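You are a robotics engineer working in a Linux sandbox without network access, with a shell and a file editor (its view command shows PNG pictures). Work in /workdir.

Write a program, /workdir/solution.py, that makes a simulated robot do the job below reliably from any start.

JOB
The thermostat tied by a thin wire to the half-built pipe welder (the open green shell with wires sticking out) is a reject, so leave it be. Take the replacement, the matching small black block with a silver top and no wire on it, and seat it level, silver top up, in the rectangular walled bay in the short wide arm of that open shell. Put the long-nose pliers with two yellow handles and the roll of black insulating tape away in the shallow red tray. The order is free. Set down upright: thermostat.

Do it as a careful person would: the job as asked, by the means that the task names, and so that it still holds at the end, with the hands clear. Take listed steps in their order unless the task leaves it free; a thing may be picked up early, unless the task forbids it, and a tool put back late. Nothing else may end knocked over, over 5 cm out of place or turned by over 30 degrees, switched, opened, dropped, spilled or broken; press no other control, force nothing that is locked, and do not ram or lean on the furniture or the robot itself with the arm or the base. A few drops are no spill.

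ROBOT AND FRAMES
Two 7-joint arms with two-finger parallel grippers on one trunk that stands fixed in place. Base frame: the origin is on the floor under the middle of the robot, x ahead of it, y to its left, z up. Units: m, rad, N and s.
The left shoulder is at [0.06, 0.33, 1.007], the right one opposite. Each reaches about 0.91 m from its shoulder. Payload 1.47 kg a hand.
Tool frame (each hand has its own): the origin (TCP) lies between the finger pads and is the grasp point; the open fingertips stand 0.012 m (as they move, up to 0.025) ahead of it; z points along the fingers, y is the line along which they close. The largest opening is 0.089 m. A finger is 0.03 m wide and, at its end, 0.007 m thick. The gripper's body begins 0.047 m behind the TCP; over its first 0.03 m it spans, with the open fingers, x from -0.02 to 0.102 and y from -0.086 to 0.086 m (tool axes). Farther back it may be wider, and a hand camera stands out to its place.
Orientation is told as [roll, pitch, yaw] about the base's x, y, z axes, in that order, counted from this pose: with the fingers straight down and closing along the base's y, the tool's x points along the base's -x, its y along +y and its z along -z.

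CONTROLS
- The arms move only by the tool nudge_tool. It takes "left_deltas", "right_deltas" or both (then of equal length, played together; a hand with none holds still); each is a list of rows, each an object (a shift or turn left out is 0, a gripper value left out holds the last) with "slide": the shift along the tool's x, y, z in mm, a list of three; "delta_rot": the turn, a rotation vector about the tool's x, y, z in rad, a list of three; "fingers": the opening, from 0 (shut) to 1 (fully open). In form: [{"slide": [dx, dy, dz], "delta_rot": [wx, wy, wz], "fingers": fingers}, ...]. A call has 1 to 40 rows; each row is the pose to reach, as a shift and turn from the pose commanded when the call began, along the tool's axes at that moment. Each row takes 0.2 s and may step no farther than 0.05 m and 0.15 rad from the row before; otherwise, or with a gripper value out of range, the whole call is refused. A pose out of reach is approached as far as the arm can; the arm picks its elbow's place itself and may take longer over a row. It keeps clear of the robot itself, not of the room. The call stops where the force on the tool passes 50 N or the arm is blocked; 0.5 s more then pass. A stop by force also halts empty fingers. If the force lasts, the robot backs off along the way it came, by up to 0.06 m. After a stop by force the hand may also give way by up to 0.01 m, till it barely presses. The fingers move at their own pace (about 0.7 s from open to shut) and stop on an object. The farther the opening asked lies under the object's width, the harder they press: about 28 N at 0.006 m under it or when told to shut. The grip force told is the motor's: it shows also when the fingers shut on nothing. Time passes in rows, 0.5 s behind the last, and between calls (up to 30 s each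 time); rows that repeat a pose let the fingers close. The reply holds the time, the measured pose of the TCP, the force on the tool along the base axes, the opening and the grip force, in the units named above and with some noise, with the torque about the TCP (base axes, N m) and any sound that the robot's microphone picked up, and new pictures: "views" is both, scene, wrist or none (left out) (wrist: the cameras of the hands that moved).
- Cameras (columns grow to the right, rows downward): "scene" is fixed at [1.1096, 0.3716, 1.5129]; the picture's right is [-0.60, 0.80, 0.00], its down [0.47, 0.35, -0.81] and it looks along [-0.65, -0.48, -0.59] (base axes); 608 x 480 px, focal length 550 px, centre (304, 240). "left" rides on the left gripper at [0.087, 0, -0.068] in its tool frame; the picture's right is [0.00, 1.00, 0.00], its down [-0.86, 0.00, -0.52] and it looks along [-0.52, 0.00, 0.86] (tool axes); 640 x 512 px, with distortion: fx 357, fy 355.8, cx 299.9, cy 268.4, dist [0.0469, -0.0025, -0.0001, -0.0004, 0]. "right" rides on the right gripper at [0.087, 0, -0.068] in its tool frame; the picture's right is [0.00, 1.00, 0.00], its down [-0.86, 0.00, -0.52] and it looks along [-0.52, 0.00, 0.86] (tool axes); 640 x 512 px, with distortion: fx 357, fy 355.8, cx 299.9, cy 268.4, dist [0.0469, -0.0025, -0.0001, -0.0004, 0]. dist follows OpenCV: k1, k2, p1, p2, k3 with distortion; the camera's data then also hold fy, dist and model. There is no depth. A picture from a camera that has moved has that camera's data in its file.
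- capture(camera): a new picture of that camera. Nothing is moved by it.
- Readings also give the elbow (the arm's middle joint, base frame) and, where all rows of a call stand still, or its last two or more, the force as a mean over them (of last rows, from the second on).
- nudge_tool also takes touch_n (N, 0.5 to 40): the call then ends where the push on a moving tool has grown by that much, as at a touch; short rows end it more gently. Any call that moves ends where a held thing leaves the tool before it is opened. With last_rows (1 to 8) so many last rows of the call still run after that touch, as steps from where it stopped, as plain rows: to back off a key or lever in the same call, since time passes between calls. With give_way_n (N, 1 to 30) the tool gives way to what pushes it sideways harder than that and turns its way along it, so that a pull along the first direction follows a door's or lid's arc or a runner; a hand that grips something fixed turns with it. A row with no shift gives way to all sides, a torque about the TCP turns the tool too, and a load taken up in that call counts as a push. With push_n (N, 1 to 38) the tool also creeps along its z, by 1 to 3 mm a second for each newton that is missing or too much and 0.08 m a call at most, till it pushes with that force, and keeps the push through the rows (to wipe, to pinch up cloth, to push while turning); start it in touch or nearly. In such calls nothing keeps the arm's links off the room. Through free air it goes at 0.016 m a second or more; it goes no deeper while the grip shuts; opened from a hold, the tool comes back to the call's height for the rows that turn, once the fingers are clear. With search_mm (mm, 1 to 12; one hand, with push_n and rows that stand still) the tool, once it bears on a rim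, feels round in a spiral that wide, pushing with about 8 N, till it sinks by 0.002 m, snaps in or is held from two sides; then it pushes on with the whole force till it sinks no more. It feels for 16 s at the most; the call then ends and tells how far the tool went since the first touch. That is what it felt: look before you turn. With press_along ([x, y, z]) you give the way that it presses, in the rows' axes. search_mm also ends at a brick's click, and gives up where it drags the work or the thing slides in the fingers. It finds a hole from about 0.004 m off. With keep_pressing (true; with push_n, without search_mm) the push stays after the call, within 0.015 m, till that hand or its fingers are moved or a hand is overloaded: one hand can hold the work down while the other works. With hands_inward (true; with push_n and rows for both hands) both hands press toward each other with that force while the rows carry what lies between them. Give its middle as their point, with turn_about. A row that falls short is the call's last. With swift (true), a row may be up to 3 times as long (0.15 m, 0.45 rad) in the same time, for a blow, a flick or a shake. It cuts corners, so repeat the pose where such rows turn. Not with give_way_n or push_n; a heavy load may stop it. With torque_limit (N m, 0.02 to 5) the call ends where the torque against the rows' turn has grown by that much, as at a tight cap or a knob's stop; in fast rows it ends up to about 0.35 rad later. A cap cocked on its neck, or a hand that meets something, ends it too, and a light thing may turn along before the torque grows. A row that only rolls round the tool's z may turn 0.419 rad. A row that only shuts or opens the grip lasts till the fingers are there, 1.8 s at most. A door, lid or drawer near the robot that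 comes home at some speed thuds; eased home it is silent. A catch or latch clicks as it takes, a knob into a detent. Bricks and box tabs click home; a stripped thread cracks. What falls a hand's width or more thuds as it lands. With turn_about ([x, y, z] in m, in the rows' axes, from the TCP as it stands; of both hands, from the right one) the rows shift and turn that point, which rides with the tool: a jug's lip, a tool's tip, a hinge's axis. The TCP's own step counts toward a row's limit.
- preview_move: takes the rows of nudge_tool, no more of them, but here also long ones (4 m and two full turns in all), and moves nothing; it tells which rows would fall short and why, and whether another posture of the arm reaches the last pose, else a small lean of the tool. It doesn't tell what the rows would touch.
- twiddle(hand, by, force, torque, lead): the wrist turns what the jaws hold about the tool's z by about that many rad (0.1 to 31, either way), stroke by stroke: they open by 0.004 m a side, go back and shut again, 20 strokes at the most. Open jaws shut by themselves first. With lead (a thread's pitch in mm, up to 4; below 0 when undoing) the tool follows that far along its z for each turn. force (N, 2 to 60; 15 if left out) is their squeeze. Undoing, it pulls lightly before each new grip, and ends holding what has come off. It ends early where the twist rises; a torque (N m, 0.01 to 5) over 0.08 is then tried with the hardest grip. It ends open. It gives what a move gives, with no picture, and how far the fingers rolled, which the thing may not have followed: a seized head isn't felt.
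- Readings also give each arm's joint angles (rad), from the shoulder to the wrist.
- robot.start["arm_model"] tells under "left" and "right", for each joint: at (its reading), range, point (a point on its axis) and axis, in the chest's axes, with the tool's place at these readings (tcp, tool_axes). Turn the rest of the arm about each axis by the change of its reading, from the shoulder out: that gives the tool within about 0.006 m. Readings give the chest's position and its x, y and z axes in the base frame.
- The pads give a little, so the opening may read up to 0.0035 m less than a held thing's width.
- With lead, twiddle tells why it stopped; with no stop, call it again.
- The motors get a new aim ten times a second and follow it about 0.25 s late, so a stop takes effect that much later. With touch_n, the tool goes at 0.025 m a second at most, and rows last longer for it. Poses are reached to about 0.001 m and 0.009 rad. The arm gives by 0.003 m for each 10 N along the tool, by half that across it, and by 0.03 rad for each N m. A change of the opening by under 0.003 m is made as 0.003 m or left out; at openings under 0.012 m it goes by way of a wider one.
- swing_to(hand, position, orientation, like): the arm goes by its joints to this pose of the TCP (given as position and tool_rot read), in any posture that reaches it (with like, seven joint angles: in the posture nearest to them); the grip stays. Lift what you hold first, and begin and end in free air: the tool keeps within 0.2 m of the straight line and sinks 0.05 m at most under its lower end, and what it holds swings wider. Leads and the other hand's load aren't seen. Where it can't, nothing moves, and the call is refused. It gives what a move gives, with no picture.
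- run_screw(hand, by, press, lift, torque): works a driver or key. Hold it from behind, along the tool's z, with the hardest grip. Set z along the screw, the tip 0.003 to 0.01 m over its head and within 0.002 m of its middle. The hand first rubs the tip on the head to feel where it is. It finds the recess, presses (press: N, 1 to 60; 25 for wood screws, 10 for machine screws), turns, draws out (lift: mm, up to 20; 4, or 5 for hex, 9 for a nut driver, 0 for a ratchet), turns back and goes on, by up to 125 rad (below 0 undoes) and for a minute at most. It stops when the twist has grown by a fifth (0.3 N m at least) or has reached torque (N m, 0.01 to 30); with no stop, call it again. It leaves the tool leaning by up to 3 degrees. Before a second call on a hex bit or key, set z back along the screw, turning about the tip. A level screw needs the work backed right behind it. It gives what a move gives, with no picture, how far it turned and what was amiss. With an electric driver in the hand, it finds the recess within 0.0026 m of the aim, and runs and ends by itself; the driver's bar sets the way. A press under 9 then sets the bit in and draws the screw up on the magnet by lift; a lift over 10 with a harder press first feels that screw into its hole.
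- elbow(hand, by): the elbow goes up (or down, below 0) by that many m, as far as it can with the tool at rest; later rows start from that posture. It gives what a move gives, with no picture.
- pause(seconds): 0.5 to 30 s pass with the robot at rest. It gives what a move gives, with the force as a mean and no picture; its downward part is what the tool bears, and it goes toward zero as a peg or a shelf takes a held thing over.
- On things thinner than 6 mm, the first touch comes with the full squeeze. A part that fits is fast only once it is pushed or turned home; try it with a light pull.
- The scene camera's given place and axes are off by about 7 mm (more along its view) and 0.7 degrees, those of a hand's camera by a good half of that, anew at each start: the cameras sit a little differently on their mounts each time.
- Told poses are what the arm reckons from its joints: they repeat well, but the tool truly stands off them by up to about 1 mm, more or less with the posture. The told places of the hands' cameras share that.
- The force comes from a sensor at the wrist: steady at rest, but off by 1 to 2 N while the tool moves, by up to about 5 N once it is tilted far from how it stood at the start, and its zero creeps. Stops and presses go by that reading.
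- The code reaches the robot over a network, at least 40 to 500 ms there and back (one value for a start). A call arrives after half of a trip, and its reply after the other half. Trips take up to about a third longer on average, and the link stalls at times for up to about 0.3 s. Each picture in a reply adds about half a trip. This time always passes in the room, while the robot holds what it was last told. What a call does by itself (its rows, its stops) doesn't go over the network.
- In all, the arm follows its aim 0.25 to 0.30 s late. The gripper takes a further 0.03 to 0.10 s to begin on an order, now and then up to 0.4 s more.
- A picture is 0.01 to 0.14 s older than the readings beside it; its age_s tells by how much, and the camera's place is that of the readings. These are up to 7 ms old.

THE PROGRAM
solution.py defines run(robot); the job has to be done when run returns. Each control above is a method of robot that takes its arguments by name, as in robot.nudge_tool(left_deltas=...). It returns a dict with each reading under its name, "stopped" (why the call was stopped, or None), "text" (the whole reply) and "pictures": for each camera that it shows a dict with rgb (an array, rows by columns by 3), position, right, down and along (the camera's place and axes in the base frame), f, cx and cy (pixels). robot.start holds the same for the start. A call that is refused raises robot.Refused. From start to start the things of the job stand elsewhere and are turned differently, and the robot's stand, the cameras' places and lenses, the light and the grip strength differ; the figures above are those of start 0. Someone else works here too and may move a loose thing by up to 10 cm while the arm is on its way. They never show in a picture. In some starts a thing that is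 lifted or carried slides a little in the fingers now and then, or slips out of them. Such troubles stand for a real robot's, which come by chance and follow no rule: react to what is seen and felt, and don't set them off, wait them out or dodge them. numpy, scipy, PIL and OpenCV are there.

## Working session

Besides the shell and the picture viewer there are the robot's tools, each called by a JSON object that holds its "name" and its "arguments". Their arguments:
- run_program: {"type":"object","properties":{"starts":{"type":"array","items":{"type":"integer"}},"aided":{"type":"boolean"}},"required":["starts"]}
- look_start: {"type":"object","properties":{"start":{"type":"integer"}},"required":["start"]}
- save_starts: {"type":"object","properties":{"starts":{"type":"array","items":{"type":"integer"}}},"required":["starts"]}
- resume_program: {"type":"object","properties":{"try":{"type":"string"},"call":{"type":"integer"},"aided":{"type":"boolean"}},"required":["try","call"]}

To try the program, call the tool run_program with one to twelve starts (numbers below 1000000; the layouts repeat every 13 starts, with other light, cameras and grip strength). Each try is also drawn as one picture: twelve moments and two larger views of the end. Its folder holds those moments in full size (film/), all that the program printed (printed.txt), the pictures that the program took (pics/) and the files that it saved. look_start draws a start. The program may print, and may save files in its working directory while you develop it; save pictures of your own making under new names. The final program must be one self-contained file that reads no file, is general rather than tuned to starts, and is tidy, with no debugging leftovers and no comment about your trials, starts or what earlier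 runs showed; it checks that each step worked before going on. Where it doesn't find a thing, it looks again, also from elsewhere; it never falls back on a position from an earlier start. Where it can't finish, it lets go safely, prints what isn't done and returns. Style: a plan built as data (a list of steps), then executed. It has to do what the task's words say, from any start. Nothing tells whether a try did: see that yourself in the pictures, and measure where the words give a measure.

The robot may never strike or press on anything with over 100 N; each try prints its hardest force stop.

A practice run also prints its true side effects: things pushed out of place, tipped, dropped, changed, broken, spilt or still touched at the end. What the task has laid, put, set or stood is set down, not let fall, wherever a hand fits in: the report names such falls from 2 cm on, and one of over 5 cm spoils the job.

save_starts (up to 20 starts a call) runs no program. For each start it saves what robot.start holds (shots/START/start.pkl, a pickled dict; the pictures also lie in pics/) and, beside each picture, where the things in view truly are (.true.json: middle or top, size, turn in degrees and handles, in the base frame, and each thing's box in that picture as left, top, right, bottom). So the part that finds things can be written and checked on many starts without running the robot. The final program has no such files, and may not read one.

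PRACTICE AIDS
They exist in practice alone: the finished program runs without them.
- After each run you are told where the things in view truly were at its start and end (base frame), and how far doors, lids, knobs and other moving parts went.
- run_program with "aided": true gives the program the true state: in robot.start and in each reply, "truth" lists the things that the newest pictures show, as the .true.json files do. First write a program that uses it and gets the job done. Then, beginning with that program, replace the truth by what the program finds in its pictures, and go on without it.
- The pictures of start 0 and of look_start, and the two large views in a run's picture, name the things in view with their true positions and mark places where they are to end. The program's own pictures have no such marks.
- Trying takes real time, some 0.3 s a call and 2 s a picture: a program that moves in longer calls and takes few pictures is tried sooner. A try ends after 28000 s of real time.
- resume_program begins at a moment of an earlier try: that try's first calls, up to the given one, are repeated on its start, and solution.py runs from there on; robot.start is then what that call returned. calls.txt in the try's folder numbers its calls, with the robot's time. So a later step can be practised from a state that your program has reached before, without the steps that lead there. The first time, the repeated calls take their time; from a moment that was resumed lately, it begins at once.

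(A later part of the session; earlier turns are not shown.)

```bash
cd /workdir && cat src/50_hand.py; cat tools/exp10.py tools/exp11.py tools/tail.py
```

```text
# ---------------------------------------------------------------- moving a hand

FINGERS_DOWN = np.diag([1.0, -1.0, -1.0])
WRIST_BACK, WRIST_OFFSET, LONGEST_STRETCH = 0.247, 0.076, 0.638
SAFE_HEIGHT = BENCH + 0.10                  # an empty hand travels with its TCP this high or higher
STIRRING, PATIENCE = 0.001, 20              # share of a picture that changes when things move; looks to wait for
SIGHT = np.array([-np.sin(0.3), 0, np.cos(0.3)])        # a ray of the hand camera well clear of the fingers


def tool_rotation(facing, lean=0.0):
    """Fingers down with the camera on the `facing` side, then swung toward that side by `lean`."""
    return turn(facing * UP) @ FINGERS_DOWN @ turn((0, lean, 0))


def facing_and_lean(rotation):
    """Splits a tool's turn into the side its camera is on and a tilt about a level axis."""
    axis = np.cross(-UP, rotation[:, 2])
    lean = unit(axis) * np.arctan2(np.linalg.norm(axis), -rotation[2, 2])
    return heading(turn(-lean) @ rotation), lean


class Hand:
    def __init__(self, robot, side):
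        self.robot, self.side, self.sign = robot, side, 1 if side == "left" else -1
        self.shoulder = np.array([0.06, 0.33 * self.sign, 1.007])
        self.rest = pose((0.40, 0.45 * self.sign, 1.08), tool_rotation(0.0))
        self.mount, self.mount_support, self.bench_rgb = CAMERA_ON_TOOL, 0.0, None
        self.read(robot.start)
        self.aim = self.tool

    def read(self, reply):
        rotation = Rotation.from_euler("xyz", reply[f"{self.side}_tool_rot"]).as_matrix() @ np.diag([-1, 1, -1])
        self.tool = pose(reply[f"{self.side}_position"], rotation)
        self.opening = reply[f"{self.side}_gripper_width"]
        self.holding = reply[f"{self.side}_gripper_force"] > 5 and self.opening > 0.003
        self.roll = self.sign * reply[f"{self.side}_joint angles"][6]
        self.reply = reply

    def nudge(self, rows, **options):
        try:
            self.read(self.robot.nudge_tool(**{f"{self.side}_deltas": rows}, **options))
        except self.robot.Refused as refusal:
            raise Trouble(f"the {self.side} arm refused: {refusal}") from refusal

    def azimuth(self, point):
        return np.arctan2(point[1] - self.shoulder[1], point[0] - self.shoulder[0])

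    def strain(self, tools):
        """The cost of reaching these tool poses: infinite past the arm's length or the wrist's stop."""
        back = np.einsum("...ji,...j->...i", tools[..., :3, :3], self.shoulder - tools[..., :3, 3])
        stretch = np.hypot(back[..., 2] + WRIST_BACK, np.hypot(back[..., 0], back[..., 1]) - WRIST_OFFSET)
        roll = np.abs(np.arctan2(back[..., 1], -back[..., 0]))
        cost = 2 * ramp(stretch, 0.60, LONGEST_STRETCH) + 0.1 * roll ** 2
        return np.where((stretch < LONGEST_STRETCH) & (roll < 2.35), cost, np.inf)

    def between(self, start, goal, shares, roll=0.0):
        """Poses on the way from start to goal, turning the way round that the wrist allows."""
        ends = []
        for tool, near in ((start, roll), (goal, 0.0)):
            facing, lean = facing_and_lean(tool[:3, :3])
            middle = self.azimuth(tool[:3, 3]) + near
            ends.append(np.r_[tool[:3, 3], middle + wrapped(facing - middle), lean])
        return np.array([pose(point[:3], turn(point[4:]) @ tool_rotation(point[3]))
                         for point in ends[0] + np.outer(shares, ends[1] - ends[0])])

    def rows(self, start, goal, pace, roll):
        """Poses of evenly spaced rows, at most `pace` apart and turning no faster than fits that."""
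        step = difference(*self.between(start, goal, (0, 0.01), roll))
        swing = min(0.13, 0.02 + 4 * pace)
        count = int(100 * max(np.linalg.norm(step[:3]) / pace, np.linalg.norm(step[3:]) / swing)) + 1
        return list(self.between(start, goal, np.arange(1, count + 1) / count, roll))

    def move(self, *goals, pace=0.04, opening=None, touch=None, picture=False):
        """Go through the goals in straight lines. With `touch` (N), gives whether it met something."""
        path = self.rows(self.aim, goals[0], pace, self.roll)
        for start, goal in zip(goals, goals[1:]):
            path += self.rows(start, goal, pace, 0.0)
        path += path[-1:] if picture else []
        while path:
            part, path = path[:40], path[40:]
            steps = [difference(self.aim, tool) for tool in part]
            rows = [{"slide": (step[:3] / MM).tolist(), "delta_rot": step[3:].tolist()} for step in steps]
            if opening is not None:
                rows[0]["fingers"] = min(opening / FULL_OPENING, 1.0)
            options = {"touch_n": touch} if touch else {}
            if picture and not path:
                options["views"] = "wrist"
            self.nudge(rows, **options)
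            miss, stopped = difference(part[-1], self.tool), self.reply["stopped"]
            self.aim = self.tool
            if stopped and touch and "force" in stopped:
                return True
            if stopped or np.linalg.norm(miss[:3]) > 0.006:
                raise Trouble(f"the {self.side} arm {stopped or 'did not get there'}")
            self.aim = nudged(part[-1], 0.35 * miss)        # readings scatter around the pose commanded
        return False

    def grip(self, opening):
        self.nudge([{"fingers": min(opening / FULL_OPENING, 1.0)}])
        if self.reply["stopped"]:
            self.aim = self.tool

    def drag(self, shift, force):
        """Keep pressing on what lies under the fingertips, and draw it along."""
        slides = np.outer(np.linspace(0, 1, 24), shift @ self.aim[:3, :3] / MM)
        self.nudge([{"slide": slide.tolist()} for slide in slides], push_n=force)
        self.aim = self.tool

    def rise(self):
        """Take the hand straight up from among the things."""
        if self.aim[2, 3] < SAFE_HEIGHT - 0.02:
            self.move(shifted(self.aim, (SAFE_HEIGHT - 0.015 - self.aim[2, 3]) * UP), pace=0.015)

    def travel(self, goal, **options):
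        """Take the empty hand up, across and down to a pose."""
        self.rise()
        drop = min(SAFE_HEIGHT, self.aim[2, 3]) - goal[2, 3]
        self.move(*([shifted(goal, drop * UP)] if drop > 0 else []), goal, **options)

    def park(self):
        if apart(self.aim, self.rest) > 0.02:
            self.travel(self.rest)

    def view(self, fingers=False):
        """What the hand's camera shows now, with or without the part where the fingers are."""
        picture = self.reply["pictures"].get(self.side) or self.robot.capture(camera=self.side)["pictures"][self.side]
        view = View(picture, self.tool, self.mount, None if fingers else self.opening, self.bench_rgb)
        self.bench_rgb = view.bench_rgb
        return view

    def wait_for_rest(self):
        """Hold still until nothing moves in the camera's picture, or patience ends."""
        view = self.view()
        for _ in range(PATIENCE):
            self.read(self.robot.pause(seconds=4))
            view, earlier = self.view(), view
            if view.change(earlier) < STIRRING:
                break

    def look(self, target, distance, lean=0.28):
        """Look at a point from about that far, as nearly and as steeply from above as the arm allows."""
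        facing = self.azimuth(target)
        for short, farther, more in product(np.arange(0, 1, 0.1), (0, 0.08, 0.2), np.arange(0, 0.6, 0.06)):
            rotation, aim = tool_rotation(facing, lean + more), target - short * bearing(facing)
            tool = pose(aim - rotation @ (CAMERA_ON_TOOL[:3, 3] + (distance + farther) * SIGHT), rotation)
            if self.strain(tool) < 1.0:
                break
        self.travel(tool, opening=0.036, picture=True)
        if self.mount_support < 0.75:
            mount, support = camera_mount(self.reply["pictures"][self.side], self.opening)
            if support > max(0.55, self.mount_support):
                self.mount, self.mount_support = mount, support
        return self.view()

    def look_aside(self, shift):
        """Look again after a shift to that side or the opposite one, whichever is nearer to the shoulder."""
        self.move(shifted(self.aim, np.copysign(1, shift @ (self.shoulder - self.aim[:3, 3])) * shift), picture=True)
        return self.view()

_make = make_plan
def make_plan(first): return _make(first)[1:]
TRIES = (6, 3, 0)
def _survey(self):
    look = WIDE_LOOKS[0]
    self.wide_views.append(self.wide_look(*look))
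    for kind in (TRAY, PLIERS, TAPE):
        for sighting in self.spot(self.wide_views[-1], kind, look[1], 0.36, SURE)[:1]:
            self.note(kind, sighting.pose)
Eyes.survey = _survey

def _run(robot):
    job = Job(robot); job.survey(); plan = make_plan(job.first_seen)
    for step in plan[:2]: print(step.text, job.attempt(step, 6))
    home = job.first_seen[TRAY]
    sign = 1 if int(home[1, 3] * 1e4) % 2 else -1
    job.first_seen[TRAY] = shifted(home, (-0.02 * sign, 0.045, 0)) @ flat_pose(0, 0, 0, sign * 0.5)
    print('away', job.attempt(plan[2], 2))
    job.first_seen[TRAY] = home
    print('home', job.attempt(plan[2], 3))
    for step in plan[:2]: print(step.text, job.attempt(step, 0))
    job.hands['right'].park()


# ======== DEV TAIL
from collections import Counter
import pickle as _pk, time as _tm, traceback as _tb
_LOG = open('log.txt', 'w')
_TRUTH, _REC = {}, []
def log(*a):
    _LOG.write(' '.join(str(x) for x in a) + '\n'); _LOG.flush()
_print = print
def print(*a):
    log('PRINT', *a); _print(*a)
np.set_printoptions(precision=1, suppress=True, linewidth=200)
def _v(M): return np.r_[M[:3, 3] * 1000, np.degrees([tilt(M), heading(M)])]
_NAMES = {THERMOSTAT: 'spare thermostat', SHELL: 'thermostat bay of the half-built welder', PLIERS: 'long-nose pliers', TAPE: 'insulating tape', TRAY: 'thermostat tray'}
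def _t(kind):
    t = _TRUTH.get(_NAMES[kind])
    if not t: return ''
    extra = _TRUTH.get('long-nose pliers moving arm', {}).get('pivot') if kind is PLIERS else t.get('foot_top_z')
    return f"TRUE {t.get('centre', t.get('top'))} yaw {t.get('yaw')} tilt {t.get('tilt')} {extra}"
class _Robot:
    def __init__(s, r): s.r, s.start, s.Refused, s.n = r, r.start, r.Refused, 0
    def __getattr__(s, name):
        def call(**k):
            r = getattr(s.r, name)(**k); s.n += 1
            for t in r.get('truth', []): _TRUTH[t['name']] = t
            side = k.get('camera') or k.get('hand') or ('left' if 'left_deltas' in k else 'right')
            if side == 'scene': side = 'left'
            if name == 'capture':
                log(f'  #{s.n} capture', side, list(r)); return r
            snd = [l for l in r['text'].split('\n') if 'sound' in l.lower() or 'heard' in l.lower()]
            log(f"  #{s.n} {r['time']} {name[:5]} {side[0]} n={len(k.get(side + '_deltas', []))} {r[side + '_position']} w {r[side + '_gripper_width']} {r[side + '_gripper_force']} F {r[side + '_wrist_force']} q {np.round(r[side + '_joint angles'], 1).tolist()} el {r[side + '_elbow'][2]}", 'touch' if 'touch_n' in k else '', 'PIC' if r['pictures'] else '', (r['stopped'] or '')[:110], *snd)
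            _REC.append((s.n, {a: b for a, b in r.items() if a not in ('pictures',)}))
            return r
        return call
def _wrap(owner, name, after):
    f = getattr(owner, name) if not isinstance(owner, dict) else owner[name]
    def g(*a, **k):
        t0 = _tm.process_time()
        try: r = f(*a, **k)
        except Trouble as e:
            log('TROUBLE in', name, e); raise
        after(r, _tm.process_time() - t0, *a, **k); return r
    setattr(owner, name, g) if not isinstance(owner, dict) else owner.__setitem__(name, g)
_wrap(Eyes, 'spot', lambda r, dt, s, view, kind, centre, radius, *a, **k: log(f'    spot {kind.name} r={radius} {dt:.1f}s', *[f'{x.likeness:.2f}*{x.support:.2f} {_v(x.pose)}' for x in r[:3]]))
_wrap(Eyes, 'locate', lambda r, dt, s, kind, *a, **k: log('LOCATED', kind.name, _v(s.known[kind]), _t(kind)))
def _plan(p, dt, s, *a):
    if isinstance(p, Slide): return log('PLAN SLIDE', _v(p.tool), '->', _v(p.shift @ p.tool), f'gap {dt:.1f}s')
    if isinstance(p, Drag): return log('PLAN DRAG', p.kind.name, _v(p.tool), p.shift * 1e3)
    tool = p.start @ p.grasp.tool
    log(f'PLAN {p.kind.name} {p.hand.side} {type(p.goal).__name__} cost {p.cost:.1f} pads {p.grasp.pads * 1e3} open {p.grasp.opening * 1e3:.0f} lean {np.degrees(np.arctan2(tool[2, 0], -tool[2, 2])):.0f}>{np.degrees(np.arctan2((p.place @ p.grasp.tool)[2, 0], -(p.place @ p.grasp.tool)[2, 2])):.0f} tilt {np.degrees(tilt(p.start)):.0f}>{np.degrees(tilt(p.place)):.0f} start {_v(p.start)} place {_v(p.place)} gaps pick {1e3 * p.room.gaps(p.room.solids, tool, gripper_points(p.grasp.opening)):.1f} place {1e3 * p.room.gaps(p.room.solids, p.place @ p.grasp.tool, gripper_points(p.grasp.width + RELEASE)):.1f} body {1e3 * p.room.gaps(p.room.solids, p.place, BODIES[p.kind]):.1f} {dt:.1f}s')
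_wrap(Job, 'choose', _plan)
def _fit(r, dt, view, kind, start, slack=None, **k):
    if slack: log(f'    refit {kind.name} support {r[1]:.2f} moved {difference(start, r[0]) * 1e3}', _t(kind))
_wrap(globals(), 'fit_thing', _fit)
_wrap(globals(), 'fit_held', lambda r, dt, view, kind, e, pads: log(f'    held {kind.name} support {r[1]:.2f} moved {difference(e @ pose(pads), r[0] @ pose(pads)) * 1e3} at {_v(r[0])} {dt:.1f}s', _t(kind)))
_wrap(globals(), 'camera_mount', lambda r, dt, *a: log(f'    mount {r[1]:.2f} {difference(CAMERA_ON_TOOL, r[0]) * 1e3}'))
_wrap(globals(), 'wire_strength', lambda r, dt, *a: log(f'    wire {r:.2f}'))
_wrap(Job, 'set_down', lambda r, dt, p, place, way: log(f'SET DOWN {p.kind.name} off {difference(place, p.hand.tool @ p.held) * 1e3} tips {moved(inverse(place) @ p.hand.tool, gripper_points(p.hand.opening))[:, 2].min() * 1e3:.1f}'))
Job.set_down = staticmethod(Job.set_down)
_wrap(globals(), 'fit_aslant', lambda r, dt, views, kind, level: log(f'    aslant {kind.name} support {r[1]:.2f} at {_v(r[0])} {dt:.1f}s', _t(kind)))
_wrap(globals(), 'fit_tumbled', lambda r, dt, views, kind, *a: log(f'    TUMBLED {kind.name} match {r[1]:.2f} at {_v(r[0])} {dt:.1f}s', _t(kind)))
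_wrap(Job, 'check_place', lambda r, dt, s, p, view: log(f'    PLACE moved {difference(p.place, r) * 1e3}'))
_run = run
def run(robot):
    try: _run(_Robot(robot))
    except Exception:
        log(_tb.format_exc()); raise
    finally: _pk.dump(_REC, open('rec.pkl', 'wb'))
_wrap(View, 'change', lambda r, dt, *a: log(f'    CHANGE {r:.4f}', _t(TRAY)))
```

```bash
cd /workdir && cat src/*.py tools/tail.py tools/exp10.py tools/exp11.py > solution.py && python -m py_compile solution.py && echo ok
```

```text
ok
```

{"name": "run_program", "arguments": {"starts": [1692,1702,1725,1697], "aided": true}}

```text
start 1692: the program ran to its end; ended at 325 s after 126 calls; force stops 0; side effects: none; picture: runs/046_start1692/film.png
truly, at the start (base frame, m): spare thermostat middle [0.532, 0.051, 0.815], turned -93.0 degrees; thermostat bay of the half-built welder top [0.532, 0.229, 0.802], turned -73.0 degrees; long-nose pliers middle [0.621, -0.081, 0.805], turned 179.0 degrees; thermostat tray middle [0.712, -0.206, 0.817], turned -18.0 degrees; insulating tape middle [0.569, -0.4, 0.809], turned -118.0 degrees; cord brown core middle [0.561, 0.207, 0.822]; short red lamp lead middle [0.565, 0.247, 0.826]; black lamp link middle [0.555, 0.231, 0.813]; short lead sleeve middle [0.569, 0.255, 0.829], turned -23.0 degrees; long red lamp lead middle [0.602, 0.216, 0.825]; cord blue core middle [0.609, 0.197, 0.823]; half-built pipe welder middle [0.539, 0.222, 0.82], turned -73.0 degrees; splice sleeve middle [0.618, 0.213, 0.827], turned -23.0 degrees; rubber band middle [0.541, 0.295, 0.822]; cord grommet middle [0.616, 0.106, 0.808], turned -76.0 degrees; thermostat capillary middle [0.603, 0.263, 0.823]
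truly, at the end (base frame, m): spare thermostat middle [0.532, 0.051, 0.815], turned -93.0 degrees; thermostat bay of the half-built welder top [0.532, 0.229, 0.802], turned -73.0 degrees; long-nose pliers middle [0.715, -0.201, 0.813], turned -131.0 degrees; thermostat tray middle [0.712, -0.204, 0.816], turned -19.0 degrees; insulating tape middle [0.7, -0.167, 0.814], turned -105.0 degrees; bubble wrap middle [0.544, 0.497, 0.813], its own corners [[0.548, 0.451, 0.819], [0.512, 0.519, 0.822], [0.505, 0.514, 0.808], [0.542, 0.451, 0.808]], 39% lying open; wrapped heating plate middle [0.545, 0.504, 0.811], turned 118.0 degrees; bubble wrap middle [0.538, 0.322, 0.82], its own corners [[0.542, 0.369, 0.817], [0.562, 0.295, 0.827], [0.58, 0.283, 0.826], [0.55, 0.365, 0.809]], 44% lying open; steel stand foot middle [0.572, 0.423, 0.809], turned -63.0 degrees; taped sheet of dot stickers middle [0.487, 0.41, 0.768], its own corners [[0.477, 0.43, 0.748], [0.477, 0.39, 0.748], [0.498, 0.39, 0.788], [0.498, 0.43, 0.788]], 53% lying open; rubber band middle [0.541, 0.295, 0.822]; wide sleeve middle [0.593, 0.394, 0.801], turned -33.0 degrees; flat heat sink middle [0.618, 0.458, 0.808], turned 36.0 degrees; half-built pipe welder middle [0.539, 0.222, 0.82], turned -73.0 degrees; smoothing paddle middle [0.616, 0.474, 0.82], turned 44.0 degrees; solder wire middle [0.644, 0.425, 0.82]
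truly, parts that move: long-nose pliers moving arm turns from 0 (shut) to -14 (open) degrees: 0 at the start, -14 to 0 on the way, 0 at the end; finished welder dial turns from 0 (shut) to 240 (open) degrees: 0 at the start, 0 to 0 on the way, 0 at the end
put the insulating tape in the red tray True
put the long-nose pliers in the red tray: the right arm stopped in row 4 (right hand): the held thing left the tool; the commanded pose is now the measured one; looking again
put the long-nose pliers in the red tray: the right arm stopped in row 4 (right hand): the held thing left the tool; the commanded pose is now the measured one; looking again
put the long-nose pliers in the red tray: the right arm stopped in row 4 (right hand): the held thing left the tool; the commanded pose is now the measured one; looking again
put the long-nose pliers in the red tray: the right arm stopped in row 7 (right hand): the held thing left the tool; the commanded pose is now the measured one; looking again
put the long-nose pliers in the red tray True
away True
home True
put the insulating tape in the red tray True
put the long-nose pliers in the red tray True

start 1702: the program ran to its end; ended at 303 s after 122 calls; force stops 0; side effects: none; picture: runs/046_start1702/film.png
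truly, at the start (base frame, m): spare thermostat middle [0.627, -0.084, 0.815], turned 163.0 degrees; thermostat bay of the half-built welder top [0.632, 0.229, 0.802], turned -73.0 degrees; long-nose pliers middle [0.684, -0.035, 0.805], turned -176.0 degrees; thermostat tray middle [0.835, -0.197, 0.821], turned 20.0 degrees; insulating tape middle [0.651, -0.21, 0.809], turned 38.0 degrees; cord brown core middle [0.667, 0.21, 0.823]; black lamp link middle [0.655, 0.231, 0.813]; short red lamp lead middle [0.665, 0.247, 0.826]; half-built pipe welder middle [0.639, 0.222, 0.82], turned -73.0 degrees; short lead sleeve middle [0.669, 0.255, 0.829], turned -23.0 degrees; rubber band middle [0.641, 0.295, 0.822]; long red lamp lead middle [0.704, 0.224, 0.826]; cord blue core middle [0.715, 0.208, 0.823]; bubble wrap middle [0.638, 0.322, 0.82], its own corners [[0.642, 0.369, 0.817], [0.662, 0.295, 0.827], [0.68, 0.283, 0.826], [0.65, 0.365, 0.809]], 44% lying open; long-nose pliers moving arm middle [0.658, -0.058, 0.805], turned to 0.0 degrees (shut 0.0, open -14.0); splice sleeve middle [0.721, 0.225, 0.827], turned -8.0 degrees
truly, at the end (base frame, m): spare thermostat middle [0.654, -0.158, 0.815], turned -96.0 degrees; thermostat bay of the half-built welder top [0.632, 0.229, 0.802], turned -73.0 degrees; long-nose pliers middle [0.678, -0.113, 0.815], turned -127.0 degrees; thermostat tray middle [0.834, -0.196, 0.817], turned 21.0 degrees; insulating tape middle [0.832, -0.24, 0.823], turned -4.0 degrees; rubber band middle [0.636, 0.521, 0.814]; bubble wrap middle [0.644, 0.496, 0.813], its own corners [[0.648, 0.451, 0.819], [0.612, 0.519, 0.822], [0.605, 0.514, 0.808], [0.642, 0.451, 0.808]], 39% lying open; taped sheet of dot stickers middle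 [0.587, 0.41, 0.768], its own corners [[0.577, 0.43, 0.748], [0.577, 0.39, 0.748], [0.598, 0.39, 0.788], [0.598, 0.43, 0.788]], 53% lying open; wrapped heating plate middle [0.645, 0.504, 0.811], turned 118.0 degrees; bubble wrap middle [0.638, 0.322, 0.82], its own corners [[0.642, 0.369, 0.817], [0.662, 0.295, 0.827], [0.68, 0.283, 0.826], [0.65, 0.365, 0.809]], 44% lying open; rubber band middle [0.641, 0.295, 0.822]; steel stand foot middle [0.672, 0.423, 0.809], turned -63.0 degrees; taped sheet of dot stickers middle [0.582, 0.305, 0.754], its own corners [[0.568, 0.34, 0.72], [0.568, 0.27, 0.72], [0.598, 0.27, 0.788], [0.598, 0.34, 0.788]], 46% lying open; half-built pipe welder middle [0.639, 0.222, 0.82], turned -73.0 degrees; wide sleeve middle [0.693, 0.394, 0.801], turned -33.0 degrees; flat heat sink middle [0.7, 0.535, 0.808], turned 45.0 degrees
truly, parts that move: long-nose pliers moving arm turns from 0 (shut) to -14 (open) degrees: 0 at the start, -14 to 0 on the way, 0 at the end
put the insulating tape in the red tray True
put the long-nose pliers in the red tray: the fingers met something beside the pair of pliers; looking again
put the long-nose pliers in the red tray: the fingers did not close on the pair of pliers; looking again
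put the long-nose pliers in the red tray: the fingers did not close on the pair of pliers; looking again
put the long-nose pliers in the red tray: the fingers did not close on the pair of pliers; looking again
put the long-nose pliers in the red tray False
away True
home True
put the insulating tape in the red tray True
put the long-nose pliers in the red tray False

start 1725: the program ran to its end; ended at 242 s after 79 calls; force stops 0; side effects: none; picture: runs/046_start1725/film.png
truly, at the start (base frame, m): spare thermostat middle [0.58, -0.03, 0.815], turned -165.0 degrees; thermostat bay of the half-built welder top [0.582, 0.229, 0.802], turned -73.0 degrees; long-nose pliers middle [0.642, -0.078, 0.805], turned -178.0 degrees; thermostat tray middle [0.778, -0.219, 0.82], turned -14.0 degrees; insulating tape middle [0.599, -0.28, 0.809], turned 18.0 degrees; cord brown core middle [0.611, 0.207, 0.822]; short red lamp lead middle [0.615, 0.247, 0.826]; long-nose pliers moving arm middle [0.615, -0.1, 0.805], turned to 0.0 degrees (shut 0.0, open -14.0); half-built pipe welder middle [0.589, 0.222, 0.82], turned -73.0 degrees; short lead sleeve middle [0.619, 0.255, 0.829], turned -23.0 degrees; rubber band middle [0.591, 0.295, 0.822]; long red lamp lead middle [0.652, 0.216, 0.825]; cord blue core middle [0.659, 0.197, 0.823]; cord grommet middle [0.666, 0.106, 0.808], turned -76.0 degrees; splice sleeve middle [0.668, 0.213, 0.827], turned -23.0 degrees; bubble wrap middle [0.588, 0.322, 0.82], its own corners [[0.592, 0.369, 0.817], [0.612, 0.295, 0.827], [0.63, 0.283, 0.826], [0.6, 0.365, 0.809]], 44% lying open
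truly, at the end (base frame, m): spare thermostat middle [0.58, -0.03, 0.815], turned -165.0 degrees; thermostat bay of the half-built welder top [0.582, 0.229, 0.802], turned -73.0 degrees; long-nose pliers middle [0.782, -0.207, 0.821], turned -135.0 degrees; thermostat tray middle [0.785, -0.216, 0.824], turned -14.0 degrees; insulating tape middle [0.782, -0.163, 0.817], turned 81.0 degrees; bubble wrap middle [0.594, 0.496, 0.813], its own corners [[0.598, 0.451, 0.819], [0.562, 0.519, 0.822], [0.555, 0.514, 0.808], [0.592, 0.451, 0.808]], 39% lying open; wrapped heating plate middle [0.595, 0.504, 0.811], turned 118.0 degrees; taped sheet of dot stickers middle [0.537, 0.41, 0.768], its own corners [[0.527, 0.43, 0.748], [0.527, 0.39, 0.748], [0.548, 0.39, 0.788], [0.548, 0.43, 0.788]], 53% lying open; bubble wrap middle [0.588, 0.322, 0.82], its own corners [[0.592, 0.369, 0.817], [0.612, 0.295, 0.827], [0.63, 0.283, 0.826], [0.6, 0.365, 0.809]], 44% lying open; steel stand foot middle [0.622, 0.423, 0.809], turned -63.0 degrees; rubber band middle [0.591, 0.295, 0.822]; wide sleeve middle [0.643, 0.394, 0.801], turned -33.0 degrees; half-built pipe welder middle [0.589, 0.222, 0.82], turned -73.0 degrees; flat heat sink middle [0.65, 0.535, 0.808], turned 45.0 degrees; taped sheet of dot stickers middle [0.532, 0.305, 0.754], its own corners [[0.518, 0.34, 0.72], [0.518, 0.27, 0.72], [0.548, 0.27, 0.788], [0.548, 0.34, 0.788]], 46% lying open; flat heat sink middle [0.668, 0.458, 0.808], turned 36.0 degrees
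truly, parts that move: long-nose pliers moving arm turns from 0 (shut) to -14 (open) degrees: 0 at the start, -14 to 0 on the way, 0 at the end; finished welder dial turns from 0 (shut) to 240 (open) degrees: 0 at the start, 0 to 0 on the way, 0 at the end
put the insulating tape in the red tray True
put the long-nose pliers in the red tray True
away True
home True
put the insulating tape in the red tray True
put the long-nose pliers in the red tray True

start 1697: the program ran to its end; ended at 235 s after 92 calls; force stops 0; side effects: none; picture: runs/046_start1697/film.png
truly, at the start (base frame, m): spare thermostat middle [0.633, -0.05, 0.815], turned 75.0 degrees; thermostat bay of the half-built welder top [0.582, 0.179, 0.802], turned -73.0 degrees; long-nose pliers middle [0.731, -0.138, 0.805], turned -4.0 degrees; thermostat tray middle [0.768, -0.224, 0.817], turned -92.0 degrees; insulating tape middle [0.602, -0.255, 0.809], turned -144.0 degrees; cord brown core middle [0.611, 0.157, 0.822]; rubber band middle [0.591, 0.245, 0.822]; short red lamp lead middle [0.614, 0.197, 0.826]; half-built pipe welder middle [0.589, 0.172, 0.82], turned -73.0 degrees; short lead sleeve middle [0.619, 0.205, 0.829], turned -23.0 degrees; bubble wrap middle [0.588, 0.272, 0.82], its own corners [[0.592, 0.319, 0.817], [0.612, 0.245, 0.827], [0.63, 0.233, 0.826], [0.6, 0.315, 0.809]], 44% lying open; long red lamp lead middle [0.652, 0.166, 0.825]; cord blue core middle [0.659, 0.147, 0.823]; thermostat capillary middle [0.653, 0.213, 0.823]; splice sleeve middle [0.668, 0.163, 0.827], turned -23.0 degrees; taped sheet of dot stickers middle [0.532, 0.255, 0.754], its own corners [[0.518, 0.29, 0.72], [0.518, 0.22, 0.72], [0.548, 0.22, 0.788],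 [0.548, 0.29, 0.788]], 46% lying open
truly, at the end (base frame, m): spare thermostat middle [0.633, -0.05, 0.815], turned 75.0 degrees; thermostat bay of the half-built welder top [0.582, 0.179, 0.802], turned -73.0 degrees; long-nose pliers middle [0.774, -0.239, 0.809], turned 29.0 degrees; thermostat tray middle [0.77, -0.223, 0.815], turned -90.0 degrees; insulating tape middle [0.738, -0.2, 0.813], turned -100.0 degrees; rubber band middle [0.586, 0.471, 0.814]; bubble wrap middle [0.594, 0.446, 0.813], its own corners [[0.598, 0.401, 0.819], [0.562, 0.469, 0.822], [0.555, 0.464, 0.808], [0.592, 0.401, 0.808]], 39% lying open; wrapped heating plate middle [0.595, 0.454, 0.811], turned 118.0 degrees; taped sheet of dot stickers middle [0.537, 0.36, 0.768], its own corners [[0.527, 0.38, 0.748], [0.527, 0.34, 0.748], [0.548, 0.34, 0.788], [0.548, 0.38, 0.788]], 53% lying open; steel stand foot middle [0.622, 0.373, 0.809], turned -63.0 degrees; bubble wrap middle [0.588, 0.272, 0.82], its own corners [[0.592, 0.319, 0.817], [0.612, 0.245, 0.827], [0.63, 0.233, 0.826], [0.6, 0.315, 0.809]], 44% lying open; flat heat sink middle [0.65, 0.485, 0.808], turned 45.0 degrees; bare heating plate middle [0.615, 0.6, 0.809], turned -4.0 degrees; rubber band middle [0.591, 0.245, 0.822]; flat heat sink middle [0.668, 0.408, 0.808], turned 36.0 degrees; wide sleeve middle [0.643, 0.344, 0.801], turned -33.0 degrees
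truly, parts that move: long-nose pliers moving arm turns from 0 (shut) to -14 (open) degrees: 0 at the start, -14 to 0 on the way, 0 at the end; finished welder dial turns from 0 (shut) to 240 (open) degrees: 0 at the start, 0 to 0 on the way, 0 at the end
put the insulating tape in the red tray True
put the long-nose pliers in the red tray True
away True
home True
put the insulating tape in the red tray True
put the long-nose pliers in the red tray True
```

```bash
cd /workdir && grep -v '^  #' runs/046_start1702/log.txt | cut -c1-260 | head -120
```

```text
    mount 0.89 [-0.2  5.1 -0.4  1.   3.  -7.8]
    spot tray r=0.36 0.7s 1.00*0.96 [ 835.  -193.8  808.7    6.3   20.4]
    spot pair of pliers r=0.36 1.7s 0.99*0.94 [711.7 -36.9 800.1   0.1   4.5]
    spot tape r=0.36 0.2s 0.98*1.00 [ 652.2 -206.9  799.9    0.3   -0. ]
    spot tray r=0.03 0.2s 0.98*0.99 [ 834.6 -195.9  807.6    4.5   20. ]
LOCATED tray [ 834.6 -195.9  807.6    4.5   20. ] TRUE [0.835, -0.197, 0.821] yaw 20.0 tilt 4 [0.8, 0.842]
    spot tape r=0.03 0.1s 0.97*0.99 [ 651.6 -208.1  799.5    0.1    0. ]
LOCATED tape [ 651.6 -208.1  799.5    0.1    0. ] TRUE [0.651, -0.21, 0.809] yaw 38.0 tilt 0 [0.8, 0.819]
PLAN tape right Tray cost 24.5 pads [ 0.  0. 11.] open 78 lean 31>29 tilt 0>5 start [ 651.6 -208.1  799.5    0.1   15. ] place [ 829.1 -238.3  811.5    4.5  -25. ] gaps pick 55.8 place 1.0 body 9.4 8.7s
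    refit tape support 0.98 moved [ -2.4  -0.4  -0.1 -18.9  26.8   0. ] TRUE [0.651, -0.21, 0.809] yaw 38.0 tilt 0 [0.8, 0.819]
    held tape support 0.96 moved [ -0.1   0.1  -1.6  -0.7 -24.9  -1.2] at [ 649.8 -209.   853.9    1.1   15.2] 0.1s TRUE [0.651, -0.21, 0.866] yaw 38.0 tilt 0 [0.856, 0.875]
    held tape support 0.98 moved [ 0.1 -0.2  0.5 -0.1  0.3 -0.1] at [ 831.1 -237.4  856.6    4.5  -25.1] 0.1s TRUE [0.833, -0.239, 0.868] yaw -2.0 tilt 4 [0.856, 0.88]
    refit tray support 0.93 moved [ -0.5   0.6  -1.    1.7 -17.1   1. ] TRUE [0.835, -0.197, 0.821] yaw 20.0 tilt 4 [0.8, 0.842]
    PLACE moved [ -0.7   0.1  -1.4  13.3 -10.9   1. ]
SET DOWN tape off [ 0.1  0.4  0.5  0.  -6.1  0.3] tips 4.6
    CHANGE 0.0000 TRUE [0.835, -0.196, 0.818] yaw 20.0 tilt 2 [0.8, 0.835]
    spot tray r=0.03 0.3s 0.99*0.99 [ 834.7 -193.4  804.3    3.    20.3]
    spot tape r=0.025 0.1s 0.98*0.94 [ 831.6 -241.3  807.2    2.4   -0. ]
LOCATED tray [ 834.7 -193.4  804.3    3.    20.3] TRUE [0.835, -0.196, 0.818] yaw 20.0 tilt 2 [0.8, 0.836]
    spot tape r=0.03 0.1s 0.90*0.95 [ 831.8 -240.8  808.1    1.9   -0. ]
    aslant tape support 0.98 at [ 830.9 -238.5  816.6    8.2   -1.3] 3.1s TRUE [0.831, -0.241, 0.824] yaw -6.0 tilt 12 [0.807, 0.841]
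    spot tray r=0.025 0.3s 0.94*0.97 [ 835.3 -193.4  804.2    2.3   20.3]
LOCATED tape [ 830.9 -238.5  816.6    8.2   -1.3] TRUE [0.831, -0.241, 0.824] yaw -6.0 tilt 12 [0.807, 0.841]
PRINT put the insulating tape in the red tray True
    spot tray r=0.03 0.3s 0.99*0.99 [ 835.  -193.7  804.3    2.9   20.2]
    spot tape r=0.025 0.1s 0.96*0.93 [ 831.9 -241.7  807.2    2.6   -0. ]
LOCATED tray [ 835.  -193.7  804.3    2.9   20.2] TRUE [0.835, -0.196, 0.818] yaw 20.0 tilt 2 [0.8, 0.836]
    spot pair of pliers r=0.03 0.2s 0.99*0.89 [710.5 -38.9 800.1   0.1   4.5]
LOCATED pair of pliers [710.5 -38.9 800.1   0.1   4.5] TRUE [0.684, -0.035, 0.805] yaw -176.0 tilt 1 [0.71, -0.042, 0.801]
PLAN pair of pliers right Tray cost 10.6 pads [-62.    0.    4.5] open 61 lean 27>26 tilt 0>3 start [710.5 -38.9 800.1   0.1   4.5] place [ 857.6 -206.3  805.4    2.9  -34.8] gaps pick 91.0 place 6.4 body 4.2 3.5s
    refit pair of pliers support 0.84 moved [-0.8 -0.7  0.1  0.2  1.3 -3.3] TRUE [0.684, -0.035, 0.805] yaw -176.0 tilt 1 [0.71, -0.042, 0.801]
PRINT put the long-nose pliers in the red tray: the fingers met something beside the pair of pliers; looking again
    spot tray r=0.03 0.3s 0.99*0.99 [ 835.  -193.4  804.1    3.    20.2]
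    spot tape r=0.025 0.1s 0.98*0.92 [ 831.9 -241.4  807.     2.7   -0.1]
LOCATED tray [ 835.  -193.4  804.1    3.    20.2] TRUE [0.835, -0.196, 0.818] yaw 20.0 tilt 2 [0.8, 0.836]
    spot pair of pliers r=0.03 0.3s 0.99*0.89 [710.2 -39.1 800.1   0.1   4.5] 0.84*0.77 [711.1 -39.2 800.    0.1   4.4]
    aslant pair of pliers support 0.89 at [710.1 -39.4 803.4   1.1   4.2] 3.8s TRUE [0.684, -0.035, 0.805] yaw -176.0 tilt 1 [0.71, -0.042, 0.801]
LOCATED pair of pliers [710.1 -39.4 803.4   1.1   4.2] TRUE [0.684, -0.035, 0.805] yaw -176.0 tilt 1 [0.71, -0.042, 0.801]
PLAN pair of pliers right Tray cost 11.5 pads [-62.    0.    4.5] open 61 lean 28>26 tilt 1>3 start [710.1 -39.4 803.4   1.1   4.2] place [ 857.1 -204.6  805.1    3.   -34.8] gaps pick 90.4 place 6.6 body 5.0 2.5s
    refit pair of pliers support 0.83 moved [-0.1  0.2 -0.2  0.3 -3.5  5. ] TRUE [0.684, -0.035, 0.805] yaw -176.0 tilt 1 [0.71, -0.042, 0.801]
PRINT put the long-nose pliers in the red tray: the fingers did not close on the pair of pliers; looking again
    spot tray r=0.03 0.4s 0.99*0.99 [ 835.4 -193.7  804.4    2.9   20.2]
    spot tape r=0.025 0.1s 0.98*0.94 [ 832.3 -241.6  807.3    2.6   -0.1]
LOCATED tray [ 835.4 -193.7  804.4    2.9   20.2] TRUE [0.835, -0.196, 0.818] yaw 20.0 tilt 2 [0.8, 0.836]
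    spot pair of pliers r=0.03 0.2s 0.98*0.69 [707.6 -61.  800.    0.1   0.4]
    aslant pair of pliers support 0.83 at [706.8 -63.4 804.6  26.4   0.5] 2.3s TRUE [0.681, -0.055, 0.807] yaw -179.0 tilt 25 [0.707, -0.064, 0.803]
LOCATED pair of pliers [706.8 -63.4 804.6  26.4   0.5] TRUE [0.681, -0.055, 0.807] yaw -179.0 tilt 25 [0.707, -0.064, 0.803]
PLAN pair of pliers right Bench cost 11.8 pads [0.  0.  8.9] open 31 lean 9>15 tilt 26>26 start [706.8 -63.4 804.6  26.4   0.5] place [707.1 -99.4 808.1  25.7  45.5] gaps pick 51.8 place 30.1 body 46.4 3.5s
    refit pair of pliers support 0.78 moved [ 0.7 -0.3 -0.1 -2.3 -3.4 -0.8] TRUE [0.681, -0.055, 0.807] yaw -179.0 tilt 25 [0.707, -0.064, 0.803]
SET DOWN pair of pliers off [ 0.2 -1.2  3.1  2.9 -2.1  2. ] tips -7.7
    spot tray r=0.03 0.4s 0.99*0.99 [ 835.  -193.3  804.4    2.9   20.2]
    spot pair of pliers r=0.025 0.3s
    spot tape r=0.025 0.1s 0.97*0.93 [ 831.9 -241.2  807.3    2.7   -0.1]
LOCATED tray [ 835.  -193.3  804.4    2.9   20.2] TRUE [0.835, -0.196, 0.818] yaw 20.0 tilt 2 [0.8, 0.836]
    spot pair of pliers r=0.03 0.2s 0.97*0.75 [704.6 -98.3 800.1   0.2  50.2]
    aslant pair of pliers support 0.85 at [701.8 -98.3 804.   17.6  50.3] 3.1s TRUE [0.681, -0.116, 0.814] yaw -130.0 tilt 15 [0.702, -0.101, 0.805]
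    spot tray r=0.025 0.5s
LOCATED pair of pliers [701.8 -98.3 804.   17.6  50.3] TRUE [0.681, -0.116, 0.814] yaw -130.0 tilt 15 [0.702, -0.101, 0.805]
PLAN pair of pliers right Tray cost 9.0 pads [-62.    0.    4.5] open 61 lean 19>26 tilt 18>3 start [701.8 -98.3 804.   17.6  50.3] place [ 857.1 -204.6  805.5    2.9  -34.8] gaps pick 39.2 place 6.4 body 5.0 2.3s
    refit pair of pliers support 0.84 moved [-0.8 -0.2 -0.2  0.4 -3.2  4.6] TRUE [0.681, -0.116, 0.814] yaw -130.0 tilt 15 [0.702, -0.101, 0.805]
PRINT put the long-nose pliers in the red tray: the fingers did not close on the pair of pliers; looking again
    spot tray r=0.03 0.3s 0.98*0.98 [ 834.9 -193.4  804.2    2.9   20.2]
    spot pair of pliers r=0.025 0.3s
    spot tape r=0.025 0.1s 0.97*0.90 [ 831.8 -241.4  807.2    2.3   -0. ]
LOCATED tray [ 834.9 -193.4  804.2    2.9   20.2] TRUE [0.835, -0.196, 0.818] yaw 20.0 tilt 2 [0.8, 0.836]
    spot pair of pliers r=0.03 0.2s 0.97*0.73 [704.2 -98.2 800.2   0.2  50.6]
    aslant pair of pliers support 0.85 at [701.4 -98.  805.4  19.4  50.4] 3.5s TRUE [0.681, -0.116, 0.814] yaw -130.0 tilt 16 [0.702, -0.1, 0.805]
    spot tray r=0.025 0.5s
LOCATED pair of pliers [701.4 -98.  805.4  19.4  50.4] TRUE [0.681, -0.116, 0.814] yaw -130.0 tilt 16 [0.702, -0.1, 0.805]
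PLAN pair of pliers right Tray cost 11.3 pads [-62.    0.    4.5] open 61 lean 19>26 tilt 19>3 start [701.4 -98.  805.4  19.4  50.4] place [ 856.9 -204.6  805.2    2.9  -34.8] gaps pick 39.2 place 6.4 body 5.0 2.3s
    refit pair of pliers support 0.82 moved [-0.5 -0.4 -0.4  0.9 -6.7 10.6] TRUE [0.681, -0.116, 0.814] yaw -130.0 tilt 16 [0.702, -0.1, 0.805]
PRINT put the long-nose pliers in the red tray: the fingers did not close on the pair of pliers; looking again
    spot tray r=0.03 0.3s 0.99*0.99 [ 835.2 -193.9  804.5    2.9   20.2]
    spot pair of pliers r=0.025 0.2s
    spot tape r=0.025 0.1s 0.97*0.94 [ 832.1 -241.9  807.4    2.6   -0.1]
LOCATED tray [ 835.2 -193.9  804.5    2.9   20.2] TRUE [0.835, -0.196, 0.818] yaw 20.0 tilt 2 [0.8, 0.836]
    spot pair of pliers r=0.03 0.2s 0.97*0.72 [702.8 -97.8 800.1   0.2  50.7]
    aslant pair of pliers support 0.84 at [700.2 -97.4 805.5  19.7  50.4] 3.3s TRUE [0.68, -0.115, 0.814] yaw -130.0 tilt 18 [0.701, -0.1, 0.805]
    spot tray r=0.025 0.7s
LOCATED pair of pliers [700.2 -97.4 805.5  19.7  50.4] TRUE [0.68, -0.115, 0.814] yaw -130.0 tilt 18 [0.701, -0.1, 0.805]
PLAN pair of pliers right Bench cost 11.1 pads [0.  0.  9.4] open 31 lean 9>15 tilt 20>18 start [700.2 -97.4 805.5  19.7  50.4] place [700.2 -97.4 806.8  18.5  50.4] gaps pick 28.0 place 30.5 body 51.2 3.8s
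    refit pair of pliers support 0.77 moved [-0.7 -0.4 -0.1  0.8 -3.5 -4.8] TRUE [0.68, -0.115, 0.814] yaw -130.0 tilt 18 [0.701, -0.1, 0.805]
SET DOWN pair of pliers off [ 0.2  0.8  5.1 -0.   5.9  0.3] tips -4.4
    spot tray r=0.03 0.3s 0.98*0.99 [ 834.9 -193.6  804.5    3.    20.3]
    spot pair of pliers r=0.025 0.3s
    spot tape r=0.025 0.1s 0.97*0.94 [ 831.9 -241.6  807.5    2.3   -0.1]
LOCATED tray [ 834.9 -193.6  804.5    3.    20.3] TRUE [0.835, -0.196, 0.818] yaw 20.0 tilt 2 [0.8, 0.836]
    spot pair of pliers r=0.03 0.1s 0.99*0.64 [700.4 -92.4 800.2   0.2  55. ]
    aslant pair of pliers support 0.89 at [699.  -94.8 808.8  10.3  53.3] 3.2s TRUE [0.678, -0.113, 0.815] yaw -127.0 tilt 9 [0.7, -0.097, 0.807]
    spot tray r=0.025 0.6s
LOCATED pair of pliers [699.  -94.8 808.8  10.3  53.3] TRUE [0.678, -0.113, 0.815] yaw -127.0 tilt 9 [0.7, -0.097, 0.807]
PRINT put the long-nose pliers in the red tray False
    spot tray r=0.03 0.3s 0.99*0.99 [ 835.3 -193.5  804.5    2.9   20.2]
    spot pair of pliers r=0.025 0.2s
    spot tape r=0.025 0.1s 0.98*0.94 [ 832.2 -241.4  807.5    2.5   -0.1]
LOCATED tray [ 835.3 -193.5  804.5    2.9   20.2] TRUE [0.835, -0.196, 0.818] yaw 20.0 tilt 2 [0.8, 0.836]
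PLAN SLIDE [ 763.  -131.3  853.3  165.7   20.2] -> [ 721.6 -129.3  853.3  165.7   49.1] gap 2.7s
    CHANGE 0.0000 TRUE [0.815, -0.152, 0.818] yaw 49.0 tilt 3 [0.8, 0.836]
    spot tray r=0.03 0.4s 0.98*0.97 [ 814.9 -150.4  804.6    2.7   48.7]
    spot pair of pliers r=0.025 0.4s
    spot tape r=0.025 0.1s
LOCATED tray [ 814.9 -150.4  804.6    2.7   48.7] TRUE [0.815, -0.152, 0.818] yaw 49.0 tilt 3 [0.8, 0.836]
PRINT away True
    spot tray r=0.03 0.4s 0.98*0.97 [ 814.6 -150.1  804.8    2.7   48.7]
    spot pair of pliers r=0.025 0.3s
    spot tape r=0.025 0.1s
LOCATED tray [ 814.6 -150.1  804.8    2.7   48.7] TRUE [0.815, -0.152, 0.818] yaw 49.0 tilt 3 [0.8, 0.836]
PLAN SLIDE [ 729.3 -120.9  852.9  165.5   48.6] -> [ 773.6 -127.7  852.9  165.5   20.3] gap 2.4s
    CHANGE 0.0014 TRUE [0.834, -0.196, 0.817] yaw 21.0 tilt 1 [0.8, 0.833]
    CHANGE 0.0000 TRUE [0.834, -0.196, 0.817] yaw 21.0 tilt 1 [0.8, 0.833]
    spot tray r=0.03 0.3s 0.99*0.99 [ 834.8 -193.4  803.2    1.5   20.6]
    spot pair of pliers r=0.025 0.3s
    spot tape r=0.025 0.1s 0.98*0.94 [ 832.8 -240.7  805.8    2.3   -0. ]
LOCATED tray [ 834.8 -193.4  803.2    1.5   20.6] TRUE [0.834, -0.196, 0.817] yaw 21.0 tilt 1 [0.8, 0.833]
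PRINT home True
    spot tray r=0.03 0.3s 0.99*0.99 [ 834.9 -193.2  803.2    1.6   20.7]
    spot pair of pliers r=0.025 0.3s
    spot tape r=0.025 0.1s 0.97*0.95 [ 832.9 -240.6  805.8    2.4   -0. ]
LOCATED tray [ 834.9 -193.2  803.2    1.6   20.7] TRUE [0.834, -0.196, 0.817] yaw 21.0 tilt 1 [0.8, 0.833]
    spot tape r=0.03 0.1s 0.94*0.95 [ 832.2 -240.3  806.6    1.1   -0. ]
```

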